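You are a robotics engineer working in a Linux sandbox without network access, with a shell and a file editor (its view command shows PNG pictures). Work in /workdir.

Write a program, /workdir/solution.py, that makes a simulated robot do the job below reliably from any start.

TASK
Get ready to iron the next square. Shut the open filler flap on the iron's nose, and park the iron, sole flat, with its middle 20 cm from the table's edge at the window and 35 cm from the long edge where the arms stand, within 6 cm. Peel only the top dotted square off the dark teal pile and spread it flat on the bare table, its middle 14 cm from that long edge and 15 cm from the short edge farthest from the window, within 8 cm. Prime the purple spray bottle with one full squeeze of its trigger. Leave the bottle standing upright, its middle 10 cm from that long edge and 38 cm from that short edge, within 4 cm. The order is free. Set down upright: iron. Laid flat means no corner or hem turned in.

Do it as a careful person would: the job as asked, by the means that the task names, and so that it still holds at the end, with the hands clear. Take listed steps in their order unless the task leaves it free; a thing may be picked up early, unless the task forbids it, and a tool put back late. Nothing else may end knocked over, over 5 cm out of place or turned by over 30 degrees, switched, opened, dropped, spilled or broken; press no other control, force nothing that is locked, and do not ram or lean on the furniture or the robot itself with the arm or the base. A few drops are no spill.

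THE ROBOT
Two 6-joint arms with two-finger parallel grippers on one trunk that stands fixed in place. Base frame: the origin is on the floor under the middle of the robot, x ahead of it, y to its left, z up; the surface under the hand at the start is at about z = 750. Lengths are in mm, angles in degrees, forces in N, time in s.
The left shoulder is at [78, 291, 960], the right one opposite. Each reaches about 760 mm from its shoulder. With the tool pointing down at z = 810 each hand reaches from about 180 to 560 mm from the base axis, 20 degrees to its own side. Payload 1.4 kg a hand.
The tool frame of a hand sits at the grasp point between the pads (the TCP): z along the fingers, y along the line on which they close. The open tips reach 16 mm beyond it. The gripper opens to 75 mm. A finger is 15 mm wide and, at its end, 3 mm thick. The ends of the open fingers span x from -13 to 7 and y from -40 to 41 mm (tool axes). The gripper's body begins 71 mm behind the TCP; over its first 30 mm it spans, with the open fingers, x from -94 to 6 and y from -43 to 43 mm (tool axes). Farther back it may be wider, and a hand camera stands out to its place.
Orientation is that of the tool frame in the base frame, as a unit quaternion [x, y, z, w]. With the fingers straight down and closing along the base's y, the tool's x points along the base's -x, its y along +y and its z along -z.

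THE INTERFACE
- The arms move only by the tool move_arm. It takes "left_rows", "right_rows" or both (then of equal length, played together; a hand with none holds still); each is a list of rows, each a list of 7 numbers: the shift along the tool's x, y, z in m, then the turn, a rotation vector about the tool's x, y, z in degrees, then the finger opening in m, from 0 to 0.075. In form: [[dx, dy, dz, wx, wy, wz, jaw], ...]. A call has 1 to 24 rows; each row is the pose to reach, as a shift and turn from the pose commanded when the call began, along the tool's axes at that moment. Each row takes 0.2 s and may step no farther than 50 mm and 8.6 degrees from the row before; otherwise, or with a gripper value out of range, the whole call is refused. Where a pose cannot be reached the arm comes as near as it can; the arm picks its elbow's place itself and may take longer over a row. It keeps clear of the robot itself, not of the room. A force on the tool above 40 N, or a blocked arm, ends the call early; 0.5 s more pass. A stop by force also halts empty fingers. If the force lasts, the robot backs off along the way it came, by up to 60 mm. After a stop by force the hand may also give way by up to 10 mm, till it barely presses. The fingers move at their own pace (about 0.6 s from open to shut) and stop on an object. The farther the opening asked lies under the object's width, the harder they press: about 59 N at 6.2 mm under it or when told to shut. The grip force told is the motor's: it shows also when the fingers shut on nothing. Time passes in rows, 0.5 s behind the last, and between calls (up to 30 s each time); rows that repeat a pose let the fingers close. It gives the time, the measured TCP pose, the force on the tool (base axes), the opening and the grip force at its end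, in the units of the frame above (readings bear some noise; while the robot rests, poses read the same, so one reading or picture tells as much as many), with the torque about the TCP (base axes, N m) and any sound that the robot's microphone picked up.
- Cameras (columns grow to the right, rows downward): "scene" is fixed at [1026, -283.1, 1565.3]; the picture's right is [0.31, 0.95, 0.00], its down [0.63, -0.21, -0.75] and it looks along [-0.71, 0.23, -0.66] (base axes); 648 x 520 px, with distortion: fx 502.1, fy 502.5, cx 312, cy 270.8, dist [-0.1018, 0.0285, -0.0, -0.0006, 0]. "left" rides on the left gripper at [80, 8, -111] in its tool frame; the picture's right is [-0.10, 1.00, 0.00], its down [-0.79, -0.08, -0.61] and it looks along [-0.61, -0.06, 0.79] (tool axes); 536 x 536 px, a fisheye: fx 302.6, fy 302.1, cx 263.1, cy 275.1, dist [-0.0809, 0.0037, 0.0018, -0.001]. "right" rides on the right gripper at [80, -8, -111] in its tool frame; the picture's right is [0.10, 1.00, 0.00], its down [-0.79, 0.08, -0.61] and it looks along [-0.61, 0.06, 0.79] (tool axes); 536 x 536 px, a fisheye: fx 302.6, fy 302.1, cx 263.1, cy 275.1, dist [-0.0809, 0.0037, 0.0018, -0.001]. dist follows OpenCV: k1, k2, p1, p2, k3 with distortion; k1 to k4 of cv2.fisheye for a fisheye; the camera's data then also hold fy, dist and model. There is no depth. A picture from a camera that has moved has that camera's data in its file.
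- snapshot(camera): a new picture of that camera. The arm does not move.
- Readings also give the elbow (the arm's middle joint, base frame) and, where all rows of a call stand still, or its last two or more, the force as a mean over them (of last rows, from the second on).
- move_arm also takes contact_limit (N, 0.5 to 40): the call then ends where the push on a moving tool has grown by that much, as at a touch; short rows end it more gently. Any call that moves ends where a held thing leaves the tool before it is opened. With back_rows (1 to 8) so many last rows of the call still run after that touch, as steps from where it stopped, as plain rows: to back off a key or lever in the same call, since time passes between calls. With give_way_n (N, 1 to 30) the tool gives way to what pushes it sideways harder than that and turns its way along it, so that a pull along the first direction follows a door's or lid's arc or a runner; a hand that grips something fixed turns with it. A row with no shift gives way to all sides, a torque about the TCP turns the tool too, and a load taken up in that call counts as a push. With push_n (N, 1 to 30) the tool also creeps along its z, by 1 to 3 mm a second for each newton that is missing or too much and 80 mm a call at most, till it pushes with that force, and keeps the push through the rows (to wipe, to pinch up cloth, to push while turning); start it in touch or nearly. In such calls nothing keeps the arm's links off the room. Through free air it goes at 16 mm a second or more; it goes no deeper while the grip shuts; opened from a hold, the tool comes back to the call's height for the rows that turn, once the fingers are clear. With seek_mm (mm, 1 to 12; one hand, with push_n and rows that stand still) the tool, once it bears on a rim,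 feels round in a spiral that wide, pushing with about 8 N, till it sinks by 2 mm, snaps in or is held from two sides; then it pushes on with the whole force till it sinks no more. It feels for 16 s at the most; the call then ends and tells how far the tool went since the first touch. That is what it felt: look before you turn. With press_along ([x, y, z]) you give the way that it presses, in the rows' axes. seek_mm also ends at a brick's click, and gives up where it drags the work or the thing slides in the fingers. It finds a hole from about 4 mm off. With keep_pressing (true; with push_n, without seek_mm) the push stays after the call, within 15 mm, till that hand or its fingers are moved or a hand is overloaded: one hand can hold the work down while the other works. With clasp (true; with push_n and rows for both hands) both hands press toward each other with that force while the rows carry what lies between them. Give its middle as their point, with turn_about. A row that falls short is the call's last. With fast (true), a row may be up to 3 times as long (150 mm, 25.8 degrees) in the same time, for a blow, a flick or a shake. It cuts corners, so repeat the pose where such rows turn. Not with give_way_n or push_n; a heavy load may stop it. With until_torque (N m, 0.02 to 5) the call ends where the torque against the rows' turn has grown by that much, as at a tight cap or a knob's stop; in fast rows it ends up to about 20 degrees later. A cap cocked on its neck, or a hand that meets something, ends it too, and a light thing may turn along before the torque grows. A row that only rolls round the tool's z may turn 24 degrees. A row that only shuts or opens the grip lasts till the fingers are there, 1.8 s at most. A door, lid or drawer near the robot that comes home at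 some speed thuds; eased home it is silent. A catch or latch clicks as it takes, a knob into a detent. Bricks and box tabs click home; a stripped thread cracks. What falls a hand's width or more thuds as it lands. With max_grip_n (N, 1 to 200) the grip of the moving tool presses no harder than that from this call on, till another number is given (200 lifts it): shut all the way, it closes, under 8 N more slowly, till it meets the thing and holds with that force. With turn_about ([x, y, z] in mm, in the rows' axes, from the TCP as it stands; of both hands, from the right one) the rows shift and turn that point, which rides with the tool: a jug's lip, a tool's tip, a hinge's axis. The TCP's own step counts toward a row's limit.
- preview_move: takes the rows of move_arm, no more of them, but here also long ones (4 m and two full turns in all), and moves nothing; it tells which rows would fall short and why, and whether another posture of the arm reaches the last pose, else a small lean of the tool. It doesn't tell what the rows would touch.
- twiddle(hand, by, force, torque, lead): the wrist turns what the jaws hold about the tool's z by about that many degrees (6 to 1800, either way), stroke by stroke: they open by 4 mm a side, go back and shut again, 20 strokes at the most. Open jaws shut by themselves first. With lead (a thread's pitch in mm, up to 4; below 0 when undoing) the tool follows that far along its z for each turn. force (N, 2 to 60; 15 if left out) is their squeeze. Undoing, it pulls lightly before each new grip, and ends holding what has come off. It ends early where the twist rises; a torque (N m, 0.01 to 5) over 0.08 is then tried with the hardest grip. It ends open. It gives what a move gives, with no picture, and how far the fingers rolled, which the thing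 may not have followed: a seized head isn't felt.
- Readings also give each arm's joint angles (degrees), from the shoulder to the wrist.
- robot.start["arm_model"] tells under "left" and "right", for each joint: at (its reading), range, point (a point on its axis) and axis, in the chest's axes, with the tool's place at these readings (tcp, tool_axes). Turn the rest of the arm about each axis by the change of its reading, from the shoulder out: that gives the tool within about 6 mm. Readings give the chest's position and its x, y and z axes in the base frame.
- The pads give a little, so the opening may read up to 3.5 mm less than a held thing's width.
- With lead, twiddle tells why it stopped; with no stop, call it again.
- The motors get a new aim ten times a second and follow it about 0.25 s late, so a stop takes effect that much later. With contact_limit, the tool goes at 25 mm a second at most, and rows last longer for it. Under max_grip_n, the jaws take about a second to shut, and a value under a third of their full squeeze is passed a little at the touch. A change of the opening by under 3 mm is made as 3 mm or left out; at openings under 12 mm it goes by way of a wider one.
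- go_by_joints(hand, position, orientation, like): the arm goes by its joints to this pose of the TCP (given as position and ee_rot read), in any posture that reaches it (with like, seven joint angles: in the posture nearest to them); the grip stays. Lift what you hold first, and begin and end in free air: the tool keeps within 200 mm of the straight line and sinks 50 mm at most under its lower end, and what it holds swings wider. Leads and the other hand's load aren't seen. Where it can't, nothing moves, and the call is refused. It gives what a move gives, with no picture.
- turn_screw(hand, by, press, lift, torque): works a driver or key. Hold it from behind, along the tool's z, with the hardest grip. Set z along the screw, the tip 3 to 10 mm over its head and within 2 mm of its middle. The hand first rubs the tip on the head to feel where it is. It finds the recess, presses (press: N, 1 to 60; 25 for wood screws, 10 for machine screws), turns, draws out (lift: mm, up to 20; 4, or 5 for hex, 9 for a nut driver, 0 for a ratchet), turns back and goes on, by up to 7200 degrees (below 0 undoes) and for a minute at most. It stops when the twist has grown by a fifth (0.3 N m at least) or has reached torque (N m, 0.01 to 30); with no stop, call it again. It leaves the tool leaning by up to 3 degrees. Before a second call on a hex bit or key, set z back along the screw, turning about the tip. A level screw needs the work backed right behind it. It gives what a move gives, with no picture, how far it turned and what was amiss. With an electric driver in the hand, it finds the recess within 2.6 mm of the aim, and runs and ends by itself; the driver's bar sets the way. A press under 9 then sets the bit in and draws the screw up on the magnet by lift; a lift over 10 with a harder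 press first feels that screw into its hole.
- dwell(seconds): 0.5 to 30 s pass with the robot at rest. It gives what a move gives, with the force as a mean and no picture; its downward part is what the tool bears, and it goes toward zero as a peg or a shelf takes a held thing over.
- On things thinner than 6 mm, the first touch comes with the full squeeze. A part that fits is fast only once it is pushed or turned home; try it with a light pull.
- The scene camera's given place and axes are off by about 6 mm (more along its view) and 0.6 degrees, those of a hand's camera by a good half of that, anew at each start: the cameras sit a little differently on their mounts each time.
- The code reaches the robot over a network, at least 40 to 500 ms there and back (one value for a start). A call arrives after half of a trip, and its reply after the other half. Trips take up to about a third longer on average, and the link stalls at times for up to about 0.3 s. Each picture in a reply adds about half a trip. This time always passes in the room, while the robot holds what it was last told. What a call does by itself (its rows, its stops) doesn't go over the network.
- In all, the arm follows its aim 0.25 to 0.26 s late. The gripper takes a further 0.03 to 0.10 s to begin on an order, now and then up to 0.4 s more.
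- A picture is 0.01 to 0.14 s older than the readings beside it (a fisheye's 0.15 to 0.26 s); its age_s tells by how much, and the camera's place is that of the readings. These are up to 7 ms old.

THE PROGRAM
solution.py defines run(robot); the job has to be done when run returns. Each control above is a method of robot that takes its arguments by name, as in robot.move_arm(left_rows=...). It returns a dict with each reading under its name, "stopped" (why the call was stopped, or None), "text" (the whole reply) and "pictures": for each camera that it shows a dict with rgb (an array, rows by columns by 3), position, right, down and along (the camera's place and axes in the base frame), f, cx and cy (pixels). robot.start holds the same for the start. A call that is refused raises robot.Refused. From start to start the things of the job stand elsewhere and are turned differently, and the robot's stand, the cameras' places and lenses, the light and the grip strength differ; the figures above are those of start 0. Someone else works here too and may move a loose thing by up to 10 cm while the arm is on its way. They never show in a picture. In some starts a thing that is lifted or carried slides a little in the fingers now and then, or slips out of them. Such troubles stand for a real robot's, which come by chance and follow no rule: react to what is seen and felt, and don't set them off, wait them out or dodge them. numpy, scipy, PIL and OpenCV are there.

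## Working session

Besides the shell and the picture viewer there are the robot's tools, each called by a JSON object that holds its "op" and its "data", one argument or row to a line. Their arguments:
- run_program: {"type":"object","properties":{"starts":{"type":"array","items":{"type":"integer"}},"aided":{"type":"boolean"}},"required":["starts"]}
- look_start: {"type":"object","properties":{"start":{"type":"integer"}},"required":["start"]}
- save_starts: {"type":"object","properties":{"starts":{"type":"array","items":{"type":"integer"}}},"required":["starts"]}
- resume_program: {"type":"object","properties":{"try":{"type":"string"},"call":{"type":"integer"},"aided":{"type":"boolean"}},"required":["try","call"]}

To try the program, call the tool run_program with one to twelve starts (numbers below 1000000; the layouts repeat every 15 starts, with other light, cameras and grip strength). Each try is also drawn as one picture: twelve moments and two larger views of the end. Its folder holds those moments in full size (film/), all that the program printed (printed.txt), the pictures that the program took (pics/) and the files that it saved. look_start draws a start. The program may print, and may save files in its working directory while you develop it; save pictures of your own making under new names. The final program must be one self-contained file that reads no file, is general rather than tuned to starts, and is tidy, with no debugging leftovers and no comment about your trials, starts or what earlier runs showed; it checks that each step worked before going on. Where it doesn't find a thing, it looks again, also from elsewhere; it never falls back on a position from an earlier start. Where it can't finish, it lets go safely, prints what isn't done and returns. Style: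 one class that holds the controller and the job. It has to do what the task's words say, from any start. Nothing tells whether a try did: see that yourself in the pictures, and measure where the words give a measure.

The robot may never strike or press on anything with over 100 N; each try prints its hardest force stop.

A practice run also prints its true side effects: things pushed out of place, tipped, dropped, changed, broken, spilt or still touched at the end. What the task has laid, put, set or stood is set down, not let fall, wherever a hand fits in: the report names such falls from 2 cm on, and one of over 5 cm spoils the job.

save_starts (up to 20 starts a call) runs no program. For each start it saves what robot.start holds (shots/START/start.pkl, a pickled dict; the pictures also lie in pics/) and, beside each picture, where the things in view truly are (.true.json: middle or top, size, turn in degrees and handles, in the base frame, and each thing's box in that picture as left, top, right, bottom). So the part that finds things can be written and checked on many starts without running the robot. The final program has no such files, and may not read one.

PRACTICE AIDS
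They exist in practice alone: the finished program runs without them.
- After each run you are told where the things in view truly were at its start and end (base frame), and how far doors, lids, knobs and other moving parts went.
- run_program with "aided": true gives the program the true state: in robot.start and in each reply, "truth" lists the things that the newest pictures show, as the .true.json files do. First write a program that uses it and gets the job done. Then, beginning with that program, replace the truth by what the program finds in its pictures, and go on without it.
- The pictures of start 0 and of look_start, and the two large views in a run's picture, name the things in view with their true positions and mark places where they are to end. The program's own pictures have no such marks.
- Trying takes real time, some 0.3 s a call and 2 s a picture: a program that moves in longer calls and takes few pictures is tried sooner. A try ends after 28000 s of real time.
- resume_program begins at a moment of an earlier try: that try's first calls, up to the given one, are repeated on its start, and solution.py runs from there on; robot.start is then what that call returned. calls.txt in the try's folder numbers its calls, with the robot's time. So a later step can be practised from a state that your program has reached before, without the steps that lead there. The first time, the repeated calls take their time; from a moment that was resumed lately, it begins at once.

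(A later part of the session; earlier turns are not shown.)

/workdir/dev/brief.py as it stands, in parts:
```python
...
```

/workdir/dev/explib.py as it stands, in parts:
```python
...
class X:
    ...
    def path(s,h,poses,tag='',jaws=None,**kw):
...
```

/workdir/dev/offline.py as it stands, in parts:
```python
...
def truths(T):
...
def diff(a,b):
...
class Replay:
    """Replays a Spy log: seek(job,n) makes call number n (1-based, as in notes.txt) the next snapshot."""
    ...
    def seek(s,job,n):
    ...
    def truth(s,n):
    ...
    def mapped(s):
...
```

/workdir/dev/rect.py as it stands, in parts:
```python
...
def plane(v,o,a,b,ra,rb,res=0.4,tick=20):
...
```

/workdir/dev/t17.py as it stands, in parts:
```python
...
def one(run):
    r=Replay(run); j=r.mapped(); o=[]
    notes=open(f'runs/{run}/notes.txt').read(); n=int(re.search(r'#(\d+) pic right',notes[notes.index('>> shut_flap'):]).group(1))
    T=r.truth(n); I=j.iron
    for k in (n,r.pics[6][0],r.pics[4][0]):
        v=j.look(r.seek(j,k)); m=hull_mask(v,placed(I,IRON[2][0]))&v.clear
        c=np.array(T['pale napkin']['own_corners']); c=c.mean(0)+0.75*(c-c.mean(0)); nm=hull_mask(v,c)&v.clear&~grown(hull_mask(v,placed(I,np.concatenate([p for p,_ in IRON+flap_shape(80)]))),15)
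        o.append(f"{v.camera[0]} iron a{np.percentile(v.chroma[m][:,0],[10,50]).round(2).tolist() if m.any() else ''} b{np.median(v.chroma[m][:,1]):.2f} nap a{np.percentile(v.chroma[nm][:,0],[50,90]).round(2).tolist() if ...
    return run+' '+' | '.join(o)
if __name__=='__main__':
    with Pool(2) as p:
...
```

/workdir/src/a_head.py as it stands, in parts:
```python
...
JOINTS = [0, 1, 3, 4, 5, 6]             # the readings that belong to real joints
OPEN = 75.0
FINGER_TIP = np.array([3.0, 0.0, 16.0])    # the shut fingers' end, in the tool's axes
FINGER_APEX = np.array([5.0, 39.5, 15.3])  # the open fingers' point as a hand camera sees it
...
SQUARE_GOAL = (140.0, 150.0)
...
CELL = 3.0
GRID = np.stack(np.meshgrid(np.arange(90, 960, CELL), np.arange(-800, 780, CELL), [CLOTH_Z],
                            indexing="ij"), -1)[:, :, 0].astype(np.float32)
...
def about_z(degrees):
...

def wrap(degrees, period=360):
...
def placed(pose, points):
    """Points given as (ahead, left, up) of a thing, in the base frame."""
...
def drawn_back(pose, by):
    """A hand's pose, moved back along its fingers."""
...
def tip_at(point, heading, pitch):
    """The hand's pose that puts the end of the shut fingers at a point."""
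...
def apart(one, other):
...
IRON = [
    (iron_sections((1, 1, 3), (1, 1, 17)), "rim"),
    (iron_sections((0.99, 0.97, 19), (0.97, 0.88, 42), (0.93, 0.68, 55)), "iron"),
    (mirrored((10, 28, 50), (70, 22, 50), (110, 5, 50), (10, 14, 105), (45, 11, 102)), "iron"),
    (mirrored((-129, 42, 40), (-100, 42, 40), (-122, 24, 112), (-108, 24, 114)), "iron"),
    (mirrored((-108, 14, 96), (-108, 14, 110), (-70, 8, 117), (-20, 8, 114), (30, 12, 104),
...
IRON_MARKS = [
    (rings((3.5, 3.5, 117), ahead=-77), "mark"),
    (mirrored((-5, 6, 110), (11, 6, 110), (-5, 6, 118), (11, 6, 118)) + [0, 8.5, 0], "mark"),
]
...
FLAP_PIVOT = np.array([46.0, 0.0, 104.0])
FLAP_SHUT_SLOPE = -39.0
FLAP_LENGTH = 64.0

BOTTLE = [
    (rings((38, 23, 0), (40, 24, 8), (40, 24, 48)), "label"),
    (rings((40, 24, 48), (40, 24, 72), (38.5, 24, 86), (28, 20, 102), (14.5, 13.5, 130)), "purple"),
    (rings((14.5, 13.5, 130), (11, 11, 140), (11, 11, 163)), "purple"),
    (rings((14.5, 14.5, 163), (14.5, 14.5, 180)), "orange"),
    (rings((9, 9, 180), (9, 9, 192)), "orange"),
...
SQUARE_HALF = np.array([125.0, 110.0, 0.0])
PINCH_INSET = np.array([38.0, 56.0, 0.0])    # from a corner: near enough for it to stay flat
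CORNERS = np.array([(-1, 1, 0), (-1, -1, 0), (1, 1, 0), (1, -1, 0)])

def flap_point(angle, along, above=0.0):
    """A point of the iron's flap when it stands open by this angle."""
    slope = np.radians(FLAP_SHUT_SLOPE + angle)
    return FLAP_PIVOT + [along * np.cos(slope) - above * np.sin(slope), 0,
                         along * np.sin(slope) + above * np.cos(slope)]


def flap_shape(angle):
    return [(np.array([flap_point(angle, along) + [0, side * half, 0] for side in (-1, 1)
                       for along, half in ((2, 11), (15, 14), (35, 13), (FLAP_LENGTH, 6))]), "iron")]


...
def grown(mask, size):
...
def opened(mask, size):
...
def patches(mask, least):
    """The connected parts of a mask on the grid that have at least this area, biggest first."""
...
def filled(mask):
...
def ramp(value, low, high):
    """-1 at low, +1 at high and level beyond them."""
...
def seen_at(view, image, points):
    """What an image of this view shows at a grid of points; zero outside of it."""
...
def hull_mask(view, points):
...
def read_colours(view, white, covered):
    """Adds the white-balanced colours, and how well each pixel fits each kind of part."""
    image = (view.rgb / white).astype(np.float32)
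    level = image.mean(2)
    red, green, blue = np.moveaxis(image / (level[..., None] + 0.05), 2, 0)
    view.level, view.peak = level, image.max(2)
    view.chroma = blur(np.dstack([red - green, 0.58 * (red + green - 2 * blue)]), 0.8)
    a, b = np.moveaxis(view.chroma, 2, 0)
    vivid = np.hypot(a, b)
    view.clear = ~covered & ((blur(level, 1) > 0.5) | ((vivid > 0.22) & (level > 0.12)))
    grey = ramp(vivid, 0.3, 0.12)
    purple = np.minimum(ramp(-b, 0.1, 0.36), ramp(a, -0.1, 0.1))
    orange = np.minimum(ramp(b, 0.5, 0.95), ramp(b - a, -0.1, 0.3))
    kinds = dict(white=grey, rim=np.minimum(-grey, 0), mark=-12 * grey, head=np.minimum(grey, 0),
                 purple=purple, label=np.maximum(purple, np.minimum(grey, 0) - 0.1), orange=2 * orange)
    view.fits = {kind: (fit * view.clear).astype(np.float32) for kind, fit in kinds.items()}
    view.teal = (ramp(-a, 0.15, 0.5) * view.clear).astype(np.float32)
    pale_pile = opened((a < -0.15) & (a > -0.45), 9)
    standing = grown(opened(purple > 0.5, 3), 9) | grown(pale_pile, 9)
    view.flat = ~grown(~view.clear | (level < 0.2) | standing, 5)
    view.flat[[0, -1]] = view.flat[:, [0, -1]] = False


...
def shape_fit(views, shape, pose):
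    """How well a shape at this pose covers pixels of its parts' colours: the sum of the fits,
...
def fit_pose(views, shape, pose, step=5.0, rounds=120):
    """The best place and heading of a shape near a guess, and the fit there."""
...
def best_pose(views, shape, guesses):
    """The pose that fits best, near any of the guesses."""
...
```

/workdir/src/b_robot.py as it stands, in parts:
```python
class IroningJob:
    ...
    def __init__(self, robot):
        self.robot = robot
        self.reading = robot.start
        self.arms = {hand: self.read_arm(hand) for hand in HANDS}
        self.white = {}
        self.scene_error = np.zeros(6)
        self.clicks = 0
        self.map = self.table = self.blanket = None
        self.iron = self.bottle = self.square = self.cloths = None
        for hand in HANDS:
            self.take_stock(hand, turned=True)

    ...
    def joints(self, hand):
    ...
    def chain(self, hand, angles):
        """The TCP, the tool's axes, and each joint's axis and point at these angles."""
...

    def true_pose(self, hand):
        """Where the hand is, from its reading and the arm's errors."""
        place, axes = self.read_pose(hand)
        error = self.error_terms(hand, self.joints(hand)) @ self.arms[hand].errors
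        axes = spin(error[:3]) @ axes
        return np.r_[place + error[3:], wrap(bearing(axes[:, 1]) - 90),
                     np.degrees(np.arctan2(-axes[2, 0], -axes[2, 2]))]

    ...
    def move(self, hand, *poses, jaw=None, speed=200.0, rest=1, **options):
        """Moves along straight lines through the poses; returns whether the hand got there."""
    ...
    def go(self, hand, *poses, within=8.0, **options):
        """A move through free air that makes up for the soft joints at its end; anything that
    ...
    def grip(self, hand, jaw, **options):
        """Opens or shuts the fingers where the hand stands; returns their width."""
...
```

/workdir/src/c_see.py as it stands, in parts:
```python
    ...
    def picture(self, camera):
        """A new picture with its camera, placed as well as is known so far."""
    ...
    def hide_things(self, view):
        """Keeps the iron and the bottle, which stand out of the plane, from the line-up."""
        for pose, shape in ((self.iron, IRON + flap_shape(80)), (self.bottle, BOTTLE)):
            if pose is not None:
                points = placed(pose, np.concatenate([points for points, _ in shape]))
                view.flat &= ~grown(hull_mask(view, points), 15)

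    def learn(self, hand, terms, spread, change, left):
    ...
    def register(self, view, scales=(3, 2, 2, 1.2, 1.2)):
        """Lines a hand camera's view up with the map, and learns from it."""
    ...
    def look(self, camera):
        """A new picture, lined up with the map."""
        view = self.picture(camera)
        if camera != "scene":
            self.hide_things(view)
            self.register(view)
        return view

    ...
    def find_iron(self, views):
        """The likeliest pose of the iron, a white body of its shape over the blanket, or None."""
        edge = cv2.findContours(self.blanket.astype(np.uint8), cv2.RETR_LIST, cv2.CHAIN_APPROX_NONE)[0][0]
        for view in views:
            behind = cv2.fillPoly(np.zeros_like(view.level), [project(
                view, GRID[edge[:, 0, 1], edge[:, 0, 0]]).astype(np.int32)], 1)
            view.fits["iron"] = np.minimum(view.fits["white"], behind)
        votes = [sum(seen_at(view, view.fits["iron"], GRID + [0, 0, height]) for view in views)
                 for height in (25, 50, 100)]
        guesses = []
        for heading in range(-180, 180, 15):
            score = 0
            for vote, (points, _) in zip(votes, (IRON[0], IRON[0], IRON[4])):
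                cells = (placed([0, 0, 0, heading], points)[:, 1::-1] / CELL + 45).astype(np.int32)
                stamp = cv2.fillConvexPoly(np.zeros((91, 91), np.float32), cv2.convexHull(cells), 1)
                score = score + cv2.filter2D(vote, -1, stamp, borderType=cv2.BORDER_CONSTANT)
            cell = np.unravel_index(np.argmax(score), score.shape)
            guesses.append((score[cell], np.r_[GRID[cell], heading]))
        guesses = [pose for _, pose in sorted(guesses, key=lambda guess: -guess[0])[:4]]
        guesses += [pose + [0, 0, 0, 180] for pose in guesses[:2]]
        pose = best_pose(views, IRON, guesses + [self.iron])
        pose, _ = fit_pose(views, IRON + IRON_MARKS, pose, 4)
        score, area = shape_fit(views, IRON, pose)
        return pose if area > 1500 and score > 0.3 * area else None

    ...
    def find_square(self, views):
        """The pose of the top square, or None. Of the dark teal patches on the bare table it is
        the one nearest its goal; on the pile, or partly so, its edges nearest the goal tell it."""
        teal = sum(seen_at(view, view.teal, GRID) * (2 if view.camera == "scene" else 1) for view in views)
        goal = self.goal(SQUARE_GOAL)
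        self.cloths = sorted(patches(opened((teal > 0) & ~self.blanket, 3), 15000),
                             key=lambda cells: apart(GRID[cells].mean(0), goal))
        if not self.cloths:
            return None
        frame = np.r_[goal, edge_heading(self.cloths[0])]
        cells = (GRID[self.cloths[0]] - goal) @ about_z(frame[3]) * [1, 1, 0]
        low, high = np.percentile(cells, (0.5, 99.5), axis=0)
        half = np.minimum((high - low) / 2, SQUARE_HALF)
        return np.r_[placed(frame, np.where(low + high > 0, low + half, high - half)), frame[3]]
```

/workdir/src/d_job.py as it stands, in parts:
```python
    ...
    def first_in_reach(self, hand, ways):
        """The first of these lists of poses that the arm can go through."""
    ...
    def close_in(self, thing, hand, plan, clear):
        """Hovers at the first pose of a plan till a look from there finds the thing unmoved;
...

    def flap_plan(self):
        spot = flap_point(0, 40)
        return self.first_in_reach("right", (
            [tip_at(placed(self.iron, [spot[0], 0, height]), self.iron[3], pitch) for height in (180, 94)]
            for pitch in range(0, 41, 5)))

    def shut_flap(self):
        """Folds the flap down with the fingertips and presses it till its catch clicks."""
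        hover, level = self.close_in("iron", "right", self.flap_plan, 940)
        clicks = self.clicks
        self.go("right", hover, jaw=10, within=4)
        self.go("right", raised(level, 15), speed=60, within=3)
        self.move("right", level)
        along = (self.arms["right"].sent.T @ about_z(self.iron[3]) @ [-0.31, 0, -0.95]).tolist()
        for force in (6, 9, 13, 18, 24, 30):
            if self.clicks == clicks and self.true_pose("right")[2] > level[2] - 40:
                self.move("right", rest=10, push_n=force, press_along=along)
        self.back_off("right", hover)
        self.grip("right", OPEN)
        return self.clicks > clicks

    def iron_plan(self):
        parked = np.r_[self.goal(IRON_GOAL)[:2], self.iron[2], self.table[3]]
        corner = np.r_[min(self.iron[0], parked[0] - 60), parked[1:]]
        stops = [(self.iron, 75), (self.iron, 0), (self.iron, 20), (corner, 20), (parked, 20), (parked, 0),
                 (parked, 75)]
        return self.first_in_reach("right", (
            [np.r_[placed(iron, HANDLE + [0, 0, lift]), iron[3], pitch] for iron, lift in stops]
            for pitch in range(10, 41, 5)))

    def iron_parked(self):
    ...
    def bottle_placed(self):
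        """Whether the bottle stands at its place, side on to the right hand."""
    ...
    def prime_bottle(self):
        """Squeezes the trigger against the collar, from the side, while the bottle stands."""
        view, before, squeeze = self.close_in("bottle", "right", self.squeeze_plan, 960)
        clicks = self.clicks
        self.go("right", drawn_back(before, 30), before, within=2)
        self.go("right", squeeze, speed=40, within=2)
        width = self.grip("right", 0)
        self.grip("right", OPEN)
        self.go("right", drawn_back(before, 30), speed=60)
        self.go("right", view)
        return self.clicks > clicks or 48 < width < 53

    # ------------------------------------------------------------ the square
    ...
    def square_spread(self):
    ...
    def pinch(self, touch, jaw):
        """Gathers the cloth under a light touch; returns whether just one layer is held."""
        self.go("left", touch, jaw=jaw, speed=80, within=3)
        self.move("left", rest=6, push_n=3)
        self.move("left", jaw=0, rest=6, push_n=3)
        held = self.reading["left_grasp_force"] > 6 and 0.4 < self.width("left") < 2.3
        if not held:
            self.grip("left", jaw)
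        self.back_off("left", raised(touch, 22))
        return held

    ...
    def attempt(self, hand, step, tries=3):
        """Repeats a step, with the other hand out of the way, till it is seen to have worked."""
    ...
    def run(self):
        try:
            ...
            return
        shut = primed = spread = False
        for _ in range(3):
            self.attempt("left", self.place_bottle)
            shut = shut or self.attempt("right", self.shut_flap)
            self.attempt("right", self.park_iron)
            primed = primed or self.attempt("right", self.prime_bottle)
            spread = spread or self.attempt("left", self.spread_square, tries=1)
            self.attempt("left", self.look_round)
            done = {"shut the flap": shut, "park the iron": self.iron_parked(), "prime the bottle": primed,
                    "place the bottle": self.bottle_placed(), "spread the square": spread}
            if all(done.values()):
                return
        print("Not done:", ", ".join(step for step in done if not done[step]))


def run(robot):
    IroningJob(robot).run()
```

```bash
cd /workdir; for s in 2 7 8 10 11 12; do python3 dev/brief.py 009_start$s | grep -oE "#[0-9]+ .*bottle \[[^;]*" | sed 's/iron[^;]*; //' | tr '\n' ' '; echo; done
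python3 - <<'E'
p='src/a_head.py'; s=open(p).read()
s=s.replace("    grey = ramp(vivid, 0.3, 0.12)\n","    grey = np.minimum(ramp(vivid, 0.3, 0.12), ramp(a, -0.17, -0.05))\n")
s=s.replace('''OPEN = 75.0
''','''STIFFNESS = np.array([85.0, 85.0, 95.0, 32.0, 10.0, 10.0])   # of those joints, in N m per radian
OPEN = 75.0
''')
s=s.replace('''def flap_shape(angle):
    return [(np.array([flap_point(angle, along) + [0, side * half, 0] for side in (-1, 1)
                       for along, half in ((2, 11), (15, 14), (35, 13), (FLAP_LENGTH, 6))]), "iron")]
''','''OPEN_FLAP = [(np.array([flap_point(78, along) + [0, side * half, 0] for side in (-1, 1)
                        for along, half in ((2, 11), (15, 14), (35, 13), (64, 6))]), "iron")]
''').replace("FLAP_LENGTH = 64.0\n","")
s=s.replace('''def flap_point(angle, along, above=0.0):
    """A point of the iron's flap when it stands open by this angle."""
    slope = np.radians(FLAP_SHUT_SLOPE + angle)
    return FLAP_PIVOT + [along * np.cos(slope) - above * np.sin(slope), 0,
                         along * np.sin(slope) + above * np.cos(slope)]
''','''def flap_point(angle, along):
    """A point of the iron's flap when it stands open by this angle."""
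    slope = np.radians(FLAP_SHUT_SLOPE + angle)
    return FLAP_PIVOT + along * np.array([np.cos(slope), 0, np.sin(slope)])
''')
open(p,'w').write(s)

p='src/c_see.py'; s=open(p).read()
s=s.replace('''        """Keeps the iron and the bottle, which stand out of the plane, from the line-up."""
        for pose, shape in ((self.iron, IRON + flap_shape(80)), (self.bottle, BOTTLE)):
            if pose is not None:
                points = placed(pose, np.concatenate([points for points, _ in shape]))
                view.flat &= ~grown(hull_mask(view, points), 15)
''','''        """Marks where the iron and the bottle hide the table's plane."""
        for pose, shape in ((self.iron, IRON + OPEN_FLAP), (self.bottle, BOTTLE)):
            if pose is not None:
                hidden = hull_mask(view, placed(pose, np.concatenate([points for points, _ in shape])))
                view.flat &= ~grown(hidden, 15)
                view.teal[grown(hidden, 7) & (view.teal < 0)] = 0
''')
s=s.replace('''        view = self.picture(camera)
        if camera != "scene":
            self.hide_things(view)
            self.register(view)
''','''        view = self.picture(camera)
        self.hide_things(view)
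        if camera != "scene":
            self.register(view)
''')
s=s.replace('''        pose = best_pose(views, IRON, guesses + [self.iron])
        pose, _ = fit_pose(views, IRON + IRON_MARKS, pose, 4)
        score, area = shape_fit(views, IRON, pose)
''','''        shape = IRON if self.flap_shut else IRON + OPEN_FLAP
        guesses = [best_pose(views, shape, guesses), self.iron]
        pose, _ = max((fit_pose(views, shape + IRON_MARKS, guess, 5) for guess in guesses if guess is not None),
                      key=lambda fit: fit[1])
        score, area = shape_fit(views, shape, pose)
''')
s=s.replace('''        teal = sum(seen_at(view, view.teal, GRID) * (2 if view.camera == "scene" else 1) for view in views)
        goal = self.goal(SQUARE_GOAL)
        self.cloths = sorted(patches(opened((teal > 0) & ~self.blanket, 3), 15000),
                             key=lambda cells: apart(GRID[cells].mean(0), goal))
''','''        teal = sum(seen_at(view, view.teal, GRID) * (2 if view.camera == "scene" else 1) for view in views)
        goal = self.goal(SQUARE_GOAL)
        self.cloths = sorted((cells | filled(cells) & (np.abs(teal) < 0.1)
                              for cells in patches(opened((teal > 0) & ~self.blanket, 3), 15000)),
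                             key=lambda cells: apart(GRID[cells].mean(0), goal))
''')
open(p,'w').write(s)

p='src/b_robot.py'; s=open(p).read()
s=s.replace("        self.clicks = 0\n","        self.clicks = 0\n        self.flap_shut = self.primed = False\n")
s=s.replace('''    def true_pose(self, hand):''','''    def give(self, hand, force):
        """How far beyond a touch the soft arm has to be sent for its fingertips to press so."""
        tcp, tool, axes, points = self.chain(hand, self.joints(hand))
        levers = np.cross(axes, tcp + tool @ FINGER_TIP - points)
        return np.r_[levers.T @ (levers @ force / STIFFNESS) / 1000, 0, 0]

    def true_pose(self, hand):''')
open(p,'w').write(s)

p='src/d_job.py'; s=open(p).read()
a=s.index('    def flap_plan'); b=s.index('    def iron_plan')
s=s[:a]+'''    def flap_plan(self):
        spot = flap_point(0, 45)
        return self.first_in_reach("right", (
            [tip_at(placed(self.iron, spot + [0, 0, height]), self.iron[3], pitch) for height in (104, 24, 8)]
            for pitch in range(0, 41, 5)))

    def shut_flap(self):
        """Folds the flap down with the fingertips and presses it till its catch clicks: as steeply
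        as they can without sliding off, since the iron slides back easily."""
        if not self.flap_shut:
            hover, level, touch = self.close_in("iron", "right", self.flap_plan, 940)
            clicks = self.clicks
            self.go("right", hover, jaw=9, within=4)
            self.go("right", level, speed=60, within=2.5)
            touch = touch + self.arms["right"].pose - level
            give = self.give("right", about_z(self.iron[3]) @ [-0.4, 0, -1])
            self.move("right", touch, speed=40)
            for force in range(5, 24, 3):
                if self.clicks == clicks and self.true_pose("right")[2] > touch[2] - 22:
                    self.move("right", touch + force * give, speed=30, rest=2)
            self.flap_shut = self.clicks > clicks
            self.move("right", touch, speed=80)
            self.go("right", hover, speed=100)
            self.grip("right", OPEN)
        return self.flap_shut

'''+s[b:]
s=s.replace('''        view, before, squeeze = self.close_in("bottle", "right", self.squeeze_plan, 960)
        clicks = self.clicks
        self.go("right", drawn_back(before, 30), before, within=2)
        self.go("right", squeeze, speed=40, within=2)
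        width = self.grip("right", 0)
        self.grip("right", OPEN)
        self.go("right", drawn_back(before, 30), speed=60)
        self.go("right", view)
        return self.clicks > clicks or 48 < width < 53
''','''        if not self.primed:
            view, before, squeeze = self.close_in("bottle", "right", self.squeeze_plan, 960)
            clicks = self.clicks
            self.go("right", drawn_back(before, 30), before, within=2)
            self.go("right", squeeze, speed=40, within=2)
            width = self.grip("right", 0)
            self.primed = self.clicks > clicks and width > 40
            self.grip("right", OPEN)
            self.go("right", drawn_back(before, 30), speed=60)
            self.go("right", view)
        return self.primed
''')
s=s.replace('''        self.go("left", touch, jaw=jaw, speed=80, within=3)
        self.move("left", rest=6, push_n=3)
        self.move("left", jaw=0, rest=6, push_n=3)
        held = self.reading["left_grasp_force"] > 6 and 0.4 < self.width("left") < 2.3
''','''        on_pile = len(self.cloths) == 1 and self.cloths[0].sum() * CELL ** 2 < 1.35 * SQUARE_AREA
        push = 3 if on_pile else 9
        self.go("left", touch, jaw=jaw, speed=80, within=3)
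        self.move("left", rest=8, push_n=push)
        self.move("left", jaw=0, rest=6, push_n=push)
        held = self.reading["left_grasp_force"] > 6 and 0.4 < self.width("left") < (2.3 if on_pile else 8)
''')
s=s.replace('"""Gathers the cloth under a light touch; returns whether just one layer is held."""','"""Gathers the cloth, on the pile under a light touch; returns whether one layer is held."""')
a=s.index('        shut = primed = spread = False'); b=s.index('def run(robot)')
s=s[:a]+'''        for _ in range(3):
            self.attempt("left", self.place_bottle)
            self.attempt("right", self.shut_flap)
            self.attempt("right", self.park_iron)
            self.attempt("right", self.prime_bottle)
            spread = self.attempt("left", self.spread_square, tries=1)
            self.attempt("left", self.look_round)
            done = {"shut the flap": self.flap_shut, "park the iron": self.iron_parked(),
                    "prime the bottle": self.primed, "place the bottle": self.bottle_placed(),
                    "spread the square": spread}
            if all(done.values()):
                return
        print("Not done:", ", ".join(step for step in done if not done[step]))


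'''+s[b:]
open(p,'w').write(s)
p='src/a_head.py'; s=open(p).read()
s=s.replace("PINCH_INSET =","SQUARE_AREA = 4 * SQUARE_HALF[0] * SQUARE_HALF[1]\nPINCH_INSET =")
open(p,'w').write(s)
E
cat > dev/t19.py <<'E'
# regression: redo every find_* of the logged runs; errors vs truth, minus the map's offset at the table corner
from offline import *
import glob,os,re
from multiprocessing import Pool
def one(run):
    r=Replay(run); j=r.mapped(); I,B,Tb=truths(r.T); o=[f"{run} table{(j.table-Tb)[[0,1,3]]} map i{diff(j.iron,I)} b{diff(j.bottle,B)}"]; pics=[]; t0=time.time(); nf=0
    notes=open(f'runs/{run}/notes.txt').read(); notes=notes[notes.index('<< survey'):]; res={'iron':[],'bottle':[],'square':[]}
    for l in notes.split('\n'):
        m=re.match(r'#(\d+) pic',l)
        if m: pics.append(int(m.group(1)))
        elif l.startswith('#'): pics=[]
        elif l.startswith('<< shut_flap True'): j.flap_shut=True
        elif l.startswith('<< find_') and pics:
            thing=l.split()[1][5:]
            if len(res[thing])>=(6 if thing=='iron' else 4): continue
            vs=[j.look(r.seek(j,n)) for n in pics[-2:]]; T=r.truth(pics[-1]); I,B,_=truths(T); p=getattr(j,'find_'+thing)(vs); nf+=1
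            if p is None: res[thing].append('None'); continue
            setattr(j,thing,p)
            if thing=='square': res[thing].append(f"{(p[:2]-T['top dotted square']['centre'][:2]).round().astype(int)}{[round(c.sum()*9/1000) for c in j.cloths]}{'ok' if j.square_spread() else ''}")
            else:
                t=I if thing=='iron' else B; res[thing].append(str(np.r_[p[:2]-t[:2],wrap(p[3]-t[3])].round().astype(int)))
    return re.sub(r' +',' ','\n   '.join(o+[k[0]+' '+' '.join(v) for k,v in res.items()]))+f' ({(time.time()-t0)/max(nf,1):.1f}s)'
if __name__=='__main__':
    with Pool(2) as p:
        for l in p.imap(one,[os.path.basename(x) for a in sys.argv[1:] for x in sorted(glob.glob('runs/'+a))]): print(l,flush=True)
E
OMP_NUM_THREADS=1 python3 dev/t19.py '009_*' '007_*' 2>&1 | grep -v Warn
```

```text
#1 bottle [246, 140, 862] h136 tilt0 #30 bottle [294, 224, 862] h172 tilt0 #119 bottle [294, 224, 862] h178 tilt0 
#1 bottle [301, 121, 862] h173 tilt0 #29 bottle [256, 223, 862] h172 tilt0 #81 bottle [251, 222, 862] h-180 tilt0 
#1 bottle [289, 122, 862] h148 tilt0 #32 bottle [297, 225, 862] h171 tilt0 #86 bottle [293, 225, 862] h176 tilt0 
#1 bottle [256, 142, 862] h48 tilt0 #32 bottle [299, 223, 862] h-8 tilt0 #85 bottle [299, 221, 862] h-20 tilt0 
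#1 bottle [238, 152, 862] h-43 tilt0 #28 bottle [298, 221, 862] h-8 tilt0 #79 bottle [299, 219, 862] h-14 tilt0 
#1 bottle [369, 219, 862] h-172 tilt0 #27 bottle [295, 275, 862] h172 tilt0 #81 bottle [292, 273, 862] h-180 tilt0 
009_start10 table[-2.7 6.3 -0.5] map i[ 2.8 2.4 -0.4] b[ 4.5 0.4 -1.6]
 i [-9 -1 0] [-7 0 0] [-9 -2 -1] [-6 0 1]
 b [-6 5 -1] [-4 3 -1] [-6 6 -1] [-5 0 0]
 s [-6 15][58] [-6 15][58] [-3 4][49, 58]ok (0.7s)
009_start11 table[-4.8 0.3 -0.5] map i[-10.6 -4.8 -0.1] b[ 0.3 -5.1 0.1]
 i [-12 -5 0] [-12 -4 -1] [-13 -7 0] [-10 -5 1]
 b [-6 -2 -1] [-8 -2 -1] [-10 0 -1] [-8 -5 0]
 s [-9 9][58] [-9 9][58] [-4 -3][48, 57]ok (0.7s)
009_start12 table[-6.7 7.7 0.5] map i[ 1.9 -2.4 0.8] b[-0.5 -0.2 -2. ]
 i [6 2 1] [8 4 1] [10 5 0] [11 8 3]
 b [0 6 0] None [-1 3 1] [-1 8 2]
 s [-2 21][57] [-1 21][58] [-3 7][48, 58]ok (0.7s)
009_start14 table[ 5.3 2.2 -0.5] map i[ 6.1 -2.3 0. ] b[-0.6 -2. 3. ]
 i [ 0 -1 0] [-2 -2 -1] [-1 -2 -1] [-1 -1 0] [ 0 -1 -1] [-1 -3 -1]
 b [ 1 -3 -5] [ 3 1 -1] [ 1 2 -1] [ 3 -3 0]
 s [ 0 11][57] [ 0 11][57] [ 3 -2][48, 57]ok (0.8s)
009_start2 table[-2.4 4.6 -1. ] map i[10.4 2.1 0.7] b[-2.9 -4.8 -0.4]
 i [-9 -2 0] [-10 -2 0] [-10 -2 -1] [-10 -2 0] [-10 -2 -1] [-9 -2 0]
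 b [-6 0 -1] None [-5 -5 0] [-7 3 -3]
 s [-8 8][57] [-8 8][57] [-4 -3][48, 56]ok (0.8s)
009_start5 table[-26.6 7.1 1. ] map i[ 0.2 -6.7 -0.9] b[-6.2 1. 1. ]
 i [-6 6 1] [-6 6 1] [-7 6 2] [-2 13 1] [-4 15 3]
 b [-15 5 1] [-16 6 1] [-18 6 1] [-17 8 2]
 s [-19 24][57] [-19 24][57] [-20 7][49, 57]ok (0.8s)
009_start7 table[8. 4. 0.] map i[ -3.9 -14.6 1.8] b[ 2.2 10.2 -7.9]
 i [-1 1 1] [-1 1 1] [1 2 0] [1 3 1] [2 6 3] [2 5 2]
 b [-1 3 -1] [-1 3 0] [-2 5 0] [-3 -1 3]
 s [-5 14][57] [-5 15][57] [-5 1][48, 57]ok [-5 1][48, 57]ok (0.7s)
009_start8 table[-6. 2. 0.] map i[ 6.5 3. -1.1] b[-2. -8.4 -0.2]
 i [-5 -4 1] [-5 -4 0] [-4 -4 1] [-2 -4 2]
 b [-4 -2 0] [-4 -1 0] [-6 -1 -2] [-4 -5 1]
 s [-6 11][57] [-6 11][58] [-3 -2][49, 57]ok (0.7s)
007_start0 table[ 7.2 -0.6 0.5] map i[ 8.6 -9.7 1. ] b[12.5 7.8 -0. ]
 i [10 1 1] [12 2 1] [15 4 0]
 b [7 2 1] [8 1 0] [6 3 1] [6 3 5]
 s  (0.6s)
007_start1 table[-6.7 0.2 0.5] map i[1.7 3.4 0.8] b[ 0.3 -2.5 -1.9]
 i [ 2 -2 1] [ 2 -1 0] [3 2 0]
 b [0 0 0] None [0 0 0] [ 0 2 -1]
 s  (0.7s)
007_start13 table[-2.7 6.3 -0.5] map i[-2. 2.6 0.8] b[7. 9.7 0.2]
 i [-1 1 0] [-1 2 0] [-1 2 0] [0 3 0]
 b [-3 2 0] None [-1 2 0] [-4 6 3]
 s  (0.7s)
007_start3 table[-9.3 12.1 0.5] map i[ -2. -11.2 0.5] b[-4.5 3.5 -0.7]
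 i [3 5 1] [3 5 1] [5 7 0]
 b [-3 4 0] None [-3 6 0] [-4 11 2]
 s  (0.7s)
007_start4 table[-8. 4. 0.] map i[ 7.3 5.6 -0. ] b[ 4.2 -3.6 1.1]
 i [-3 2 0] [-4 3 1] [-1 5 1]
 b [-6 2 1] None [-6 1 0] [-7 4 2]
 s  (0.7s)
007_start9 table[1. 2. 0.] map i[ 0.6 -14.8 -0.9] b[-7. 11.7 0.8]
 i [2 0 1] [1 1 0] [2 2 0]
 b [ 3 3 -1] None [3 3 0] [2 8 2]
 s  (0.7s)
```

```bash
cd /workdir && ls && ls src dev && wc -l src/*.py && cat dev/build.sh
```

```text
__pycache__
dev
out
pics
runs
shots
solution.py
src
start0
dev:
brief.py
build.sh
cam.py
e1.py
e2.py
e3.py
e4.py
explib.py
mk.sh
mont.py
offline.py
reach.py
rect.py
reg.py
spy.py
sq.py
src_v1
summ.py
t1.py
t10.py
t11.py
t12.py
t13.py
t14.py
t15.py
t16.py
t17.py
t18.py
t19.py
t2.py
t3.py
t4.py
t5.py
t6.py
t7.py
t8.py
t9.py
x1.py
x2.py
x3.py

src:
a_head.py
b_robot.py
c_see.py
d_job.py
  436 src/a_head.py
  176 src/b_robot.py
  194 src/c_see.py
  317 src/d_job.py
 1123 total
#!/bin/bash
# dev/build.sh [dev extras]: src/*.py + extras -> solution.py
cd /workdir; cat src/*.py "$@" > solution.py; python3 -m py_compile solution.py
```

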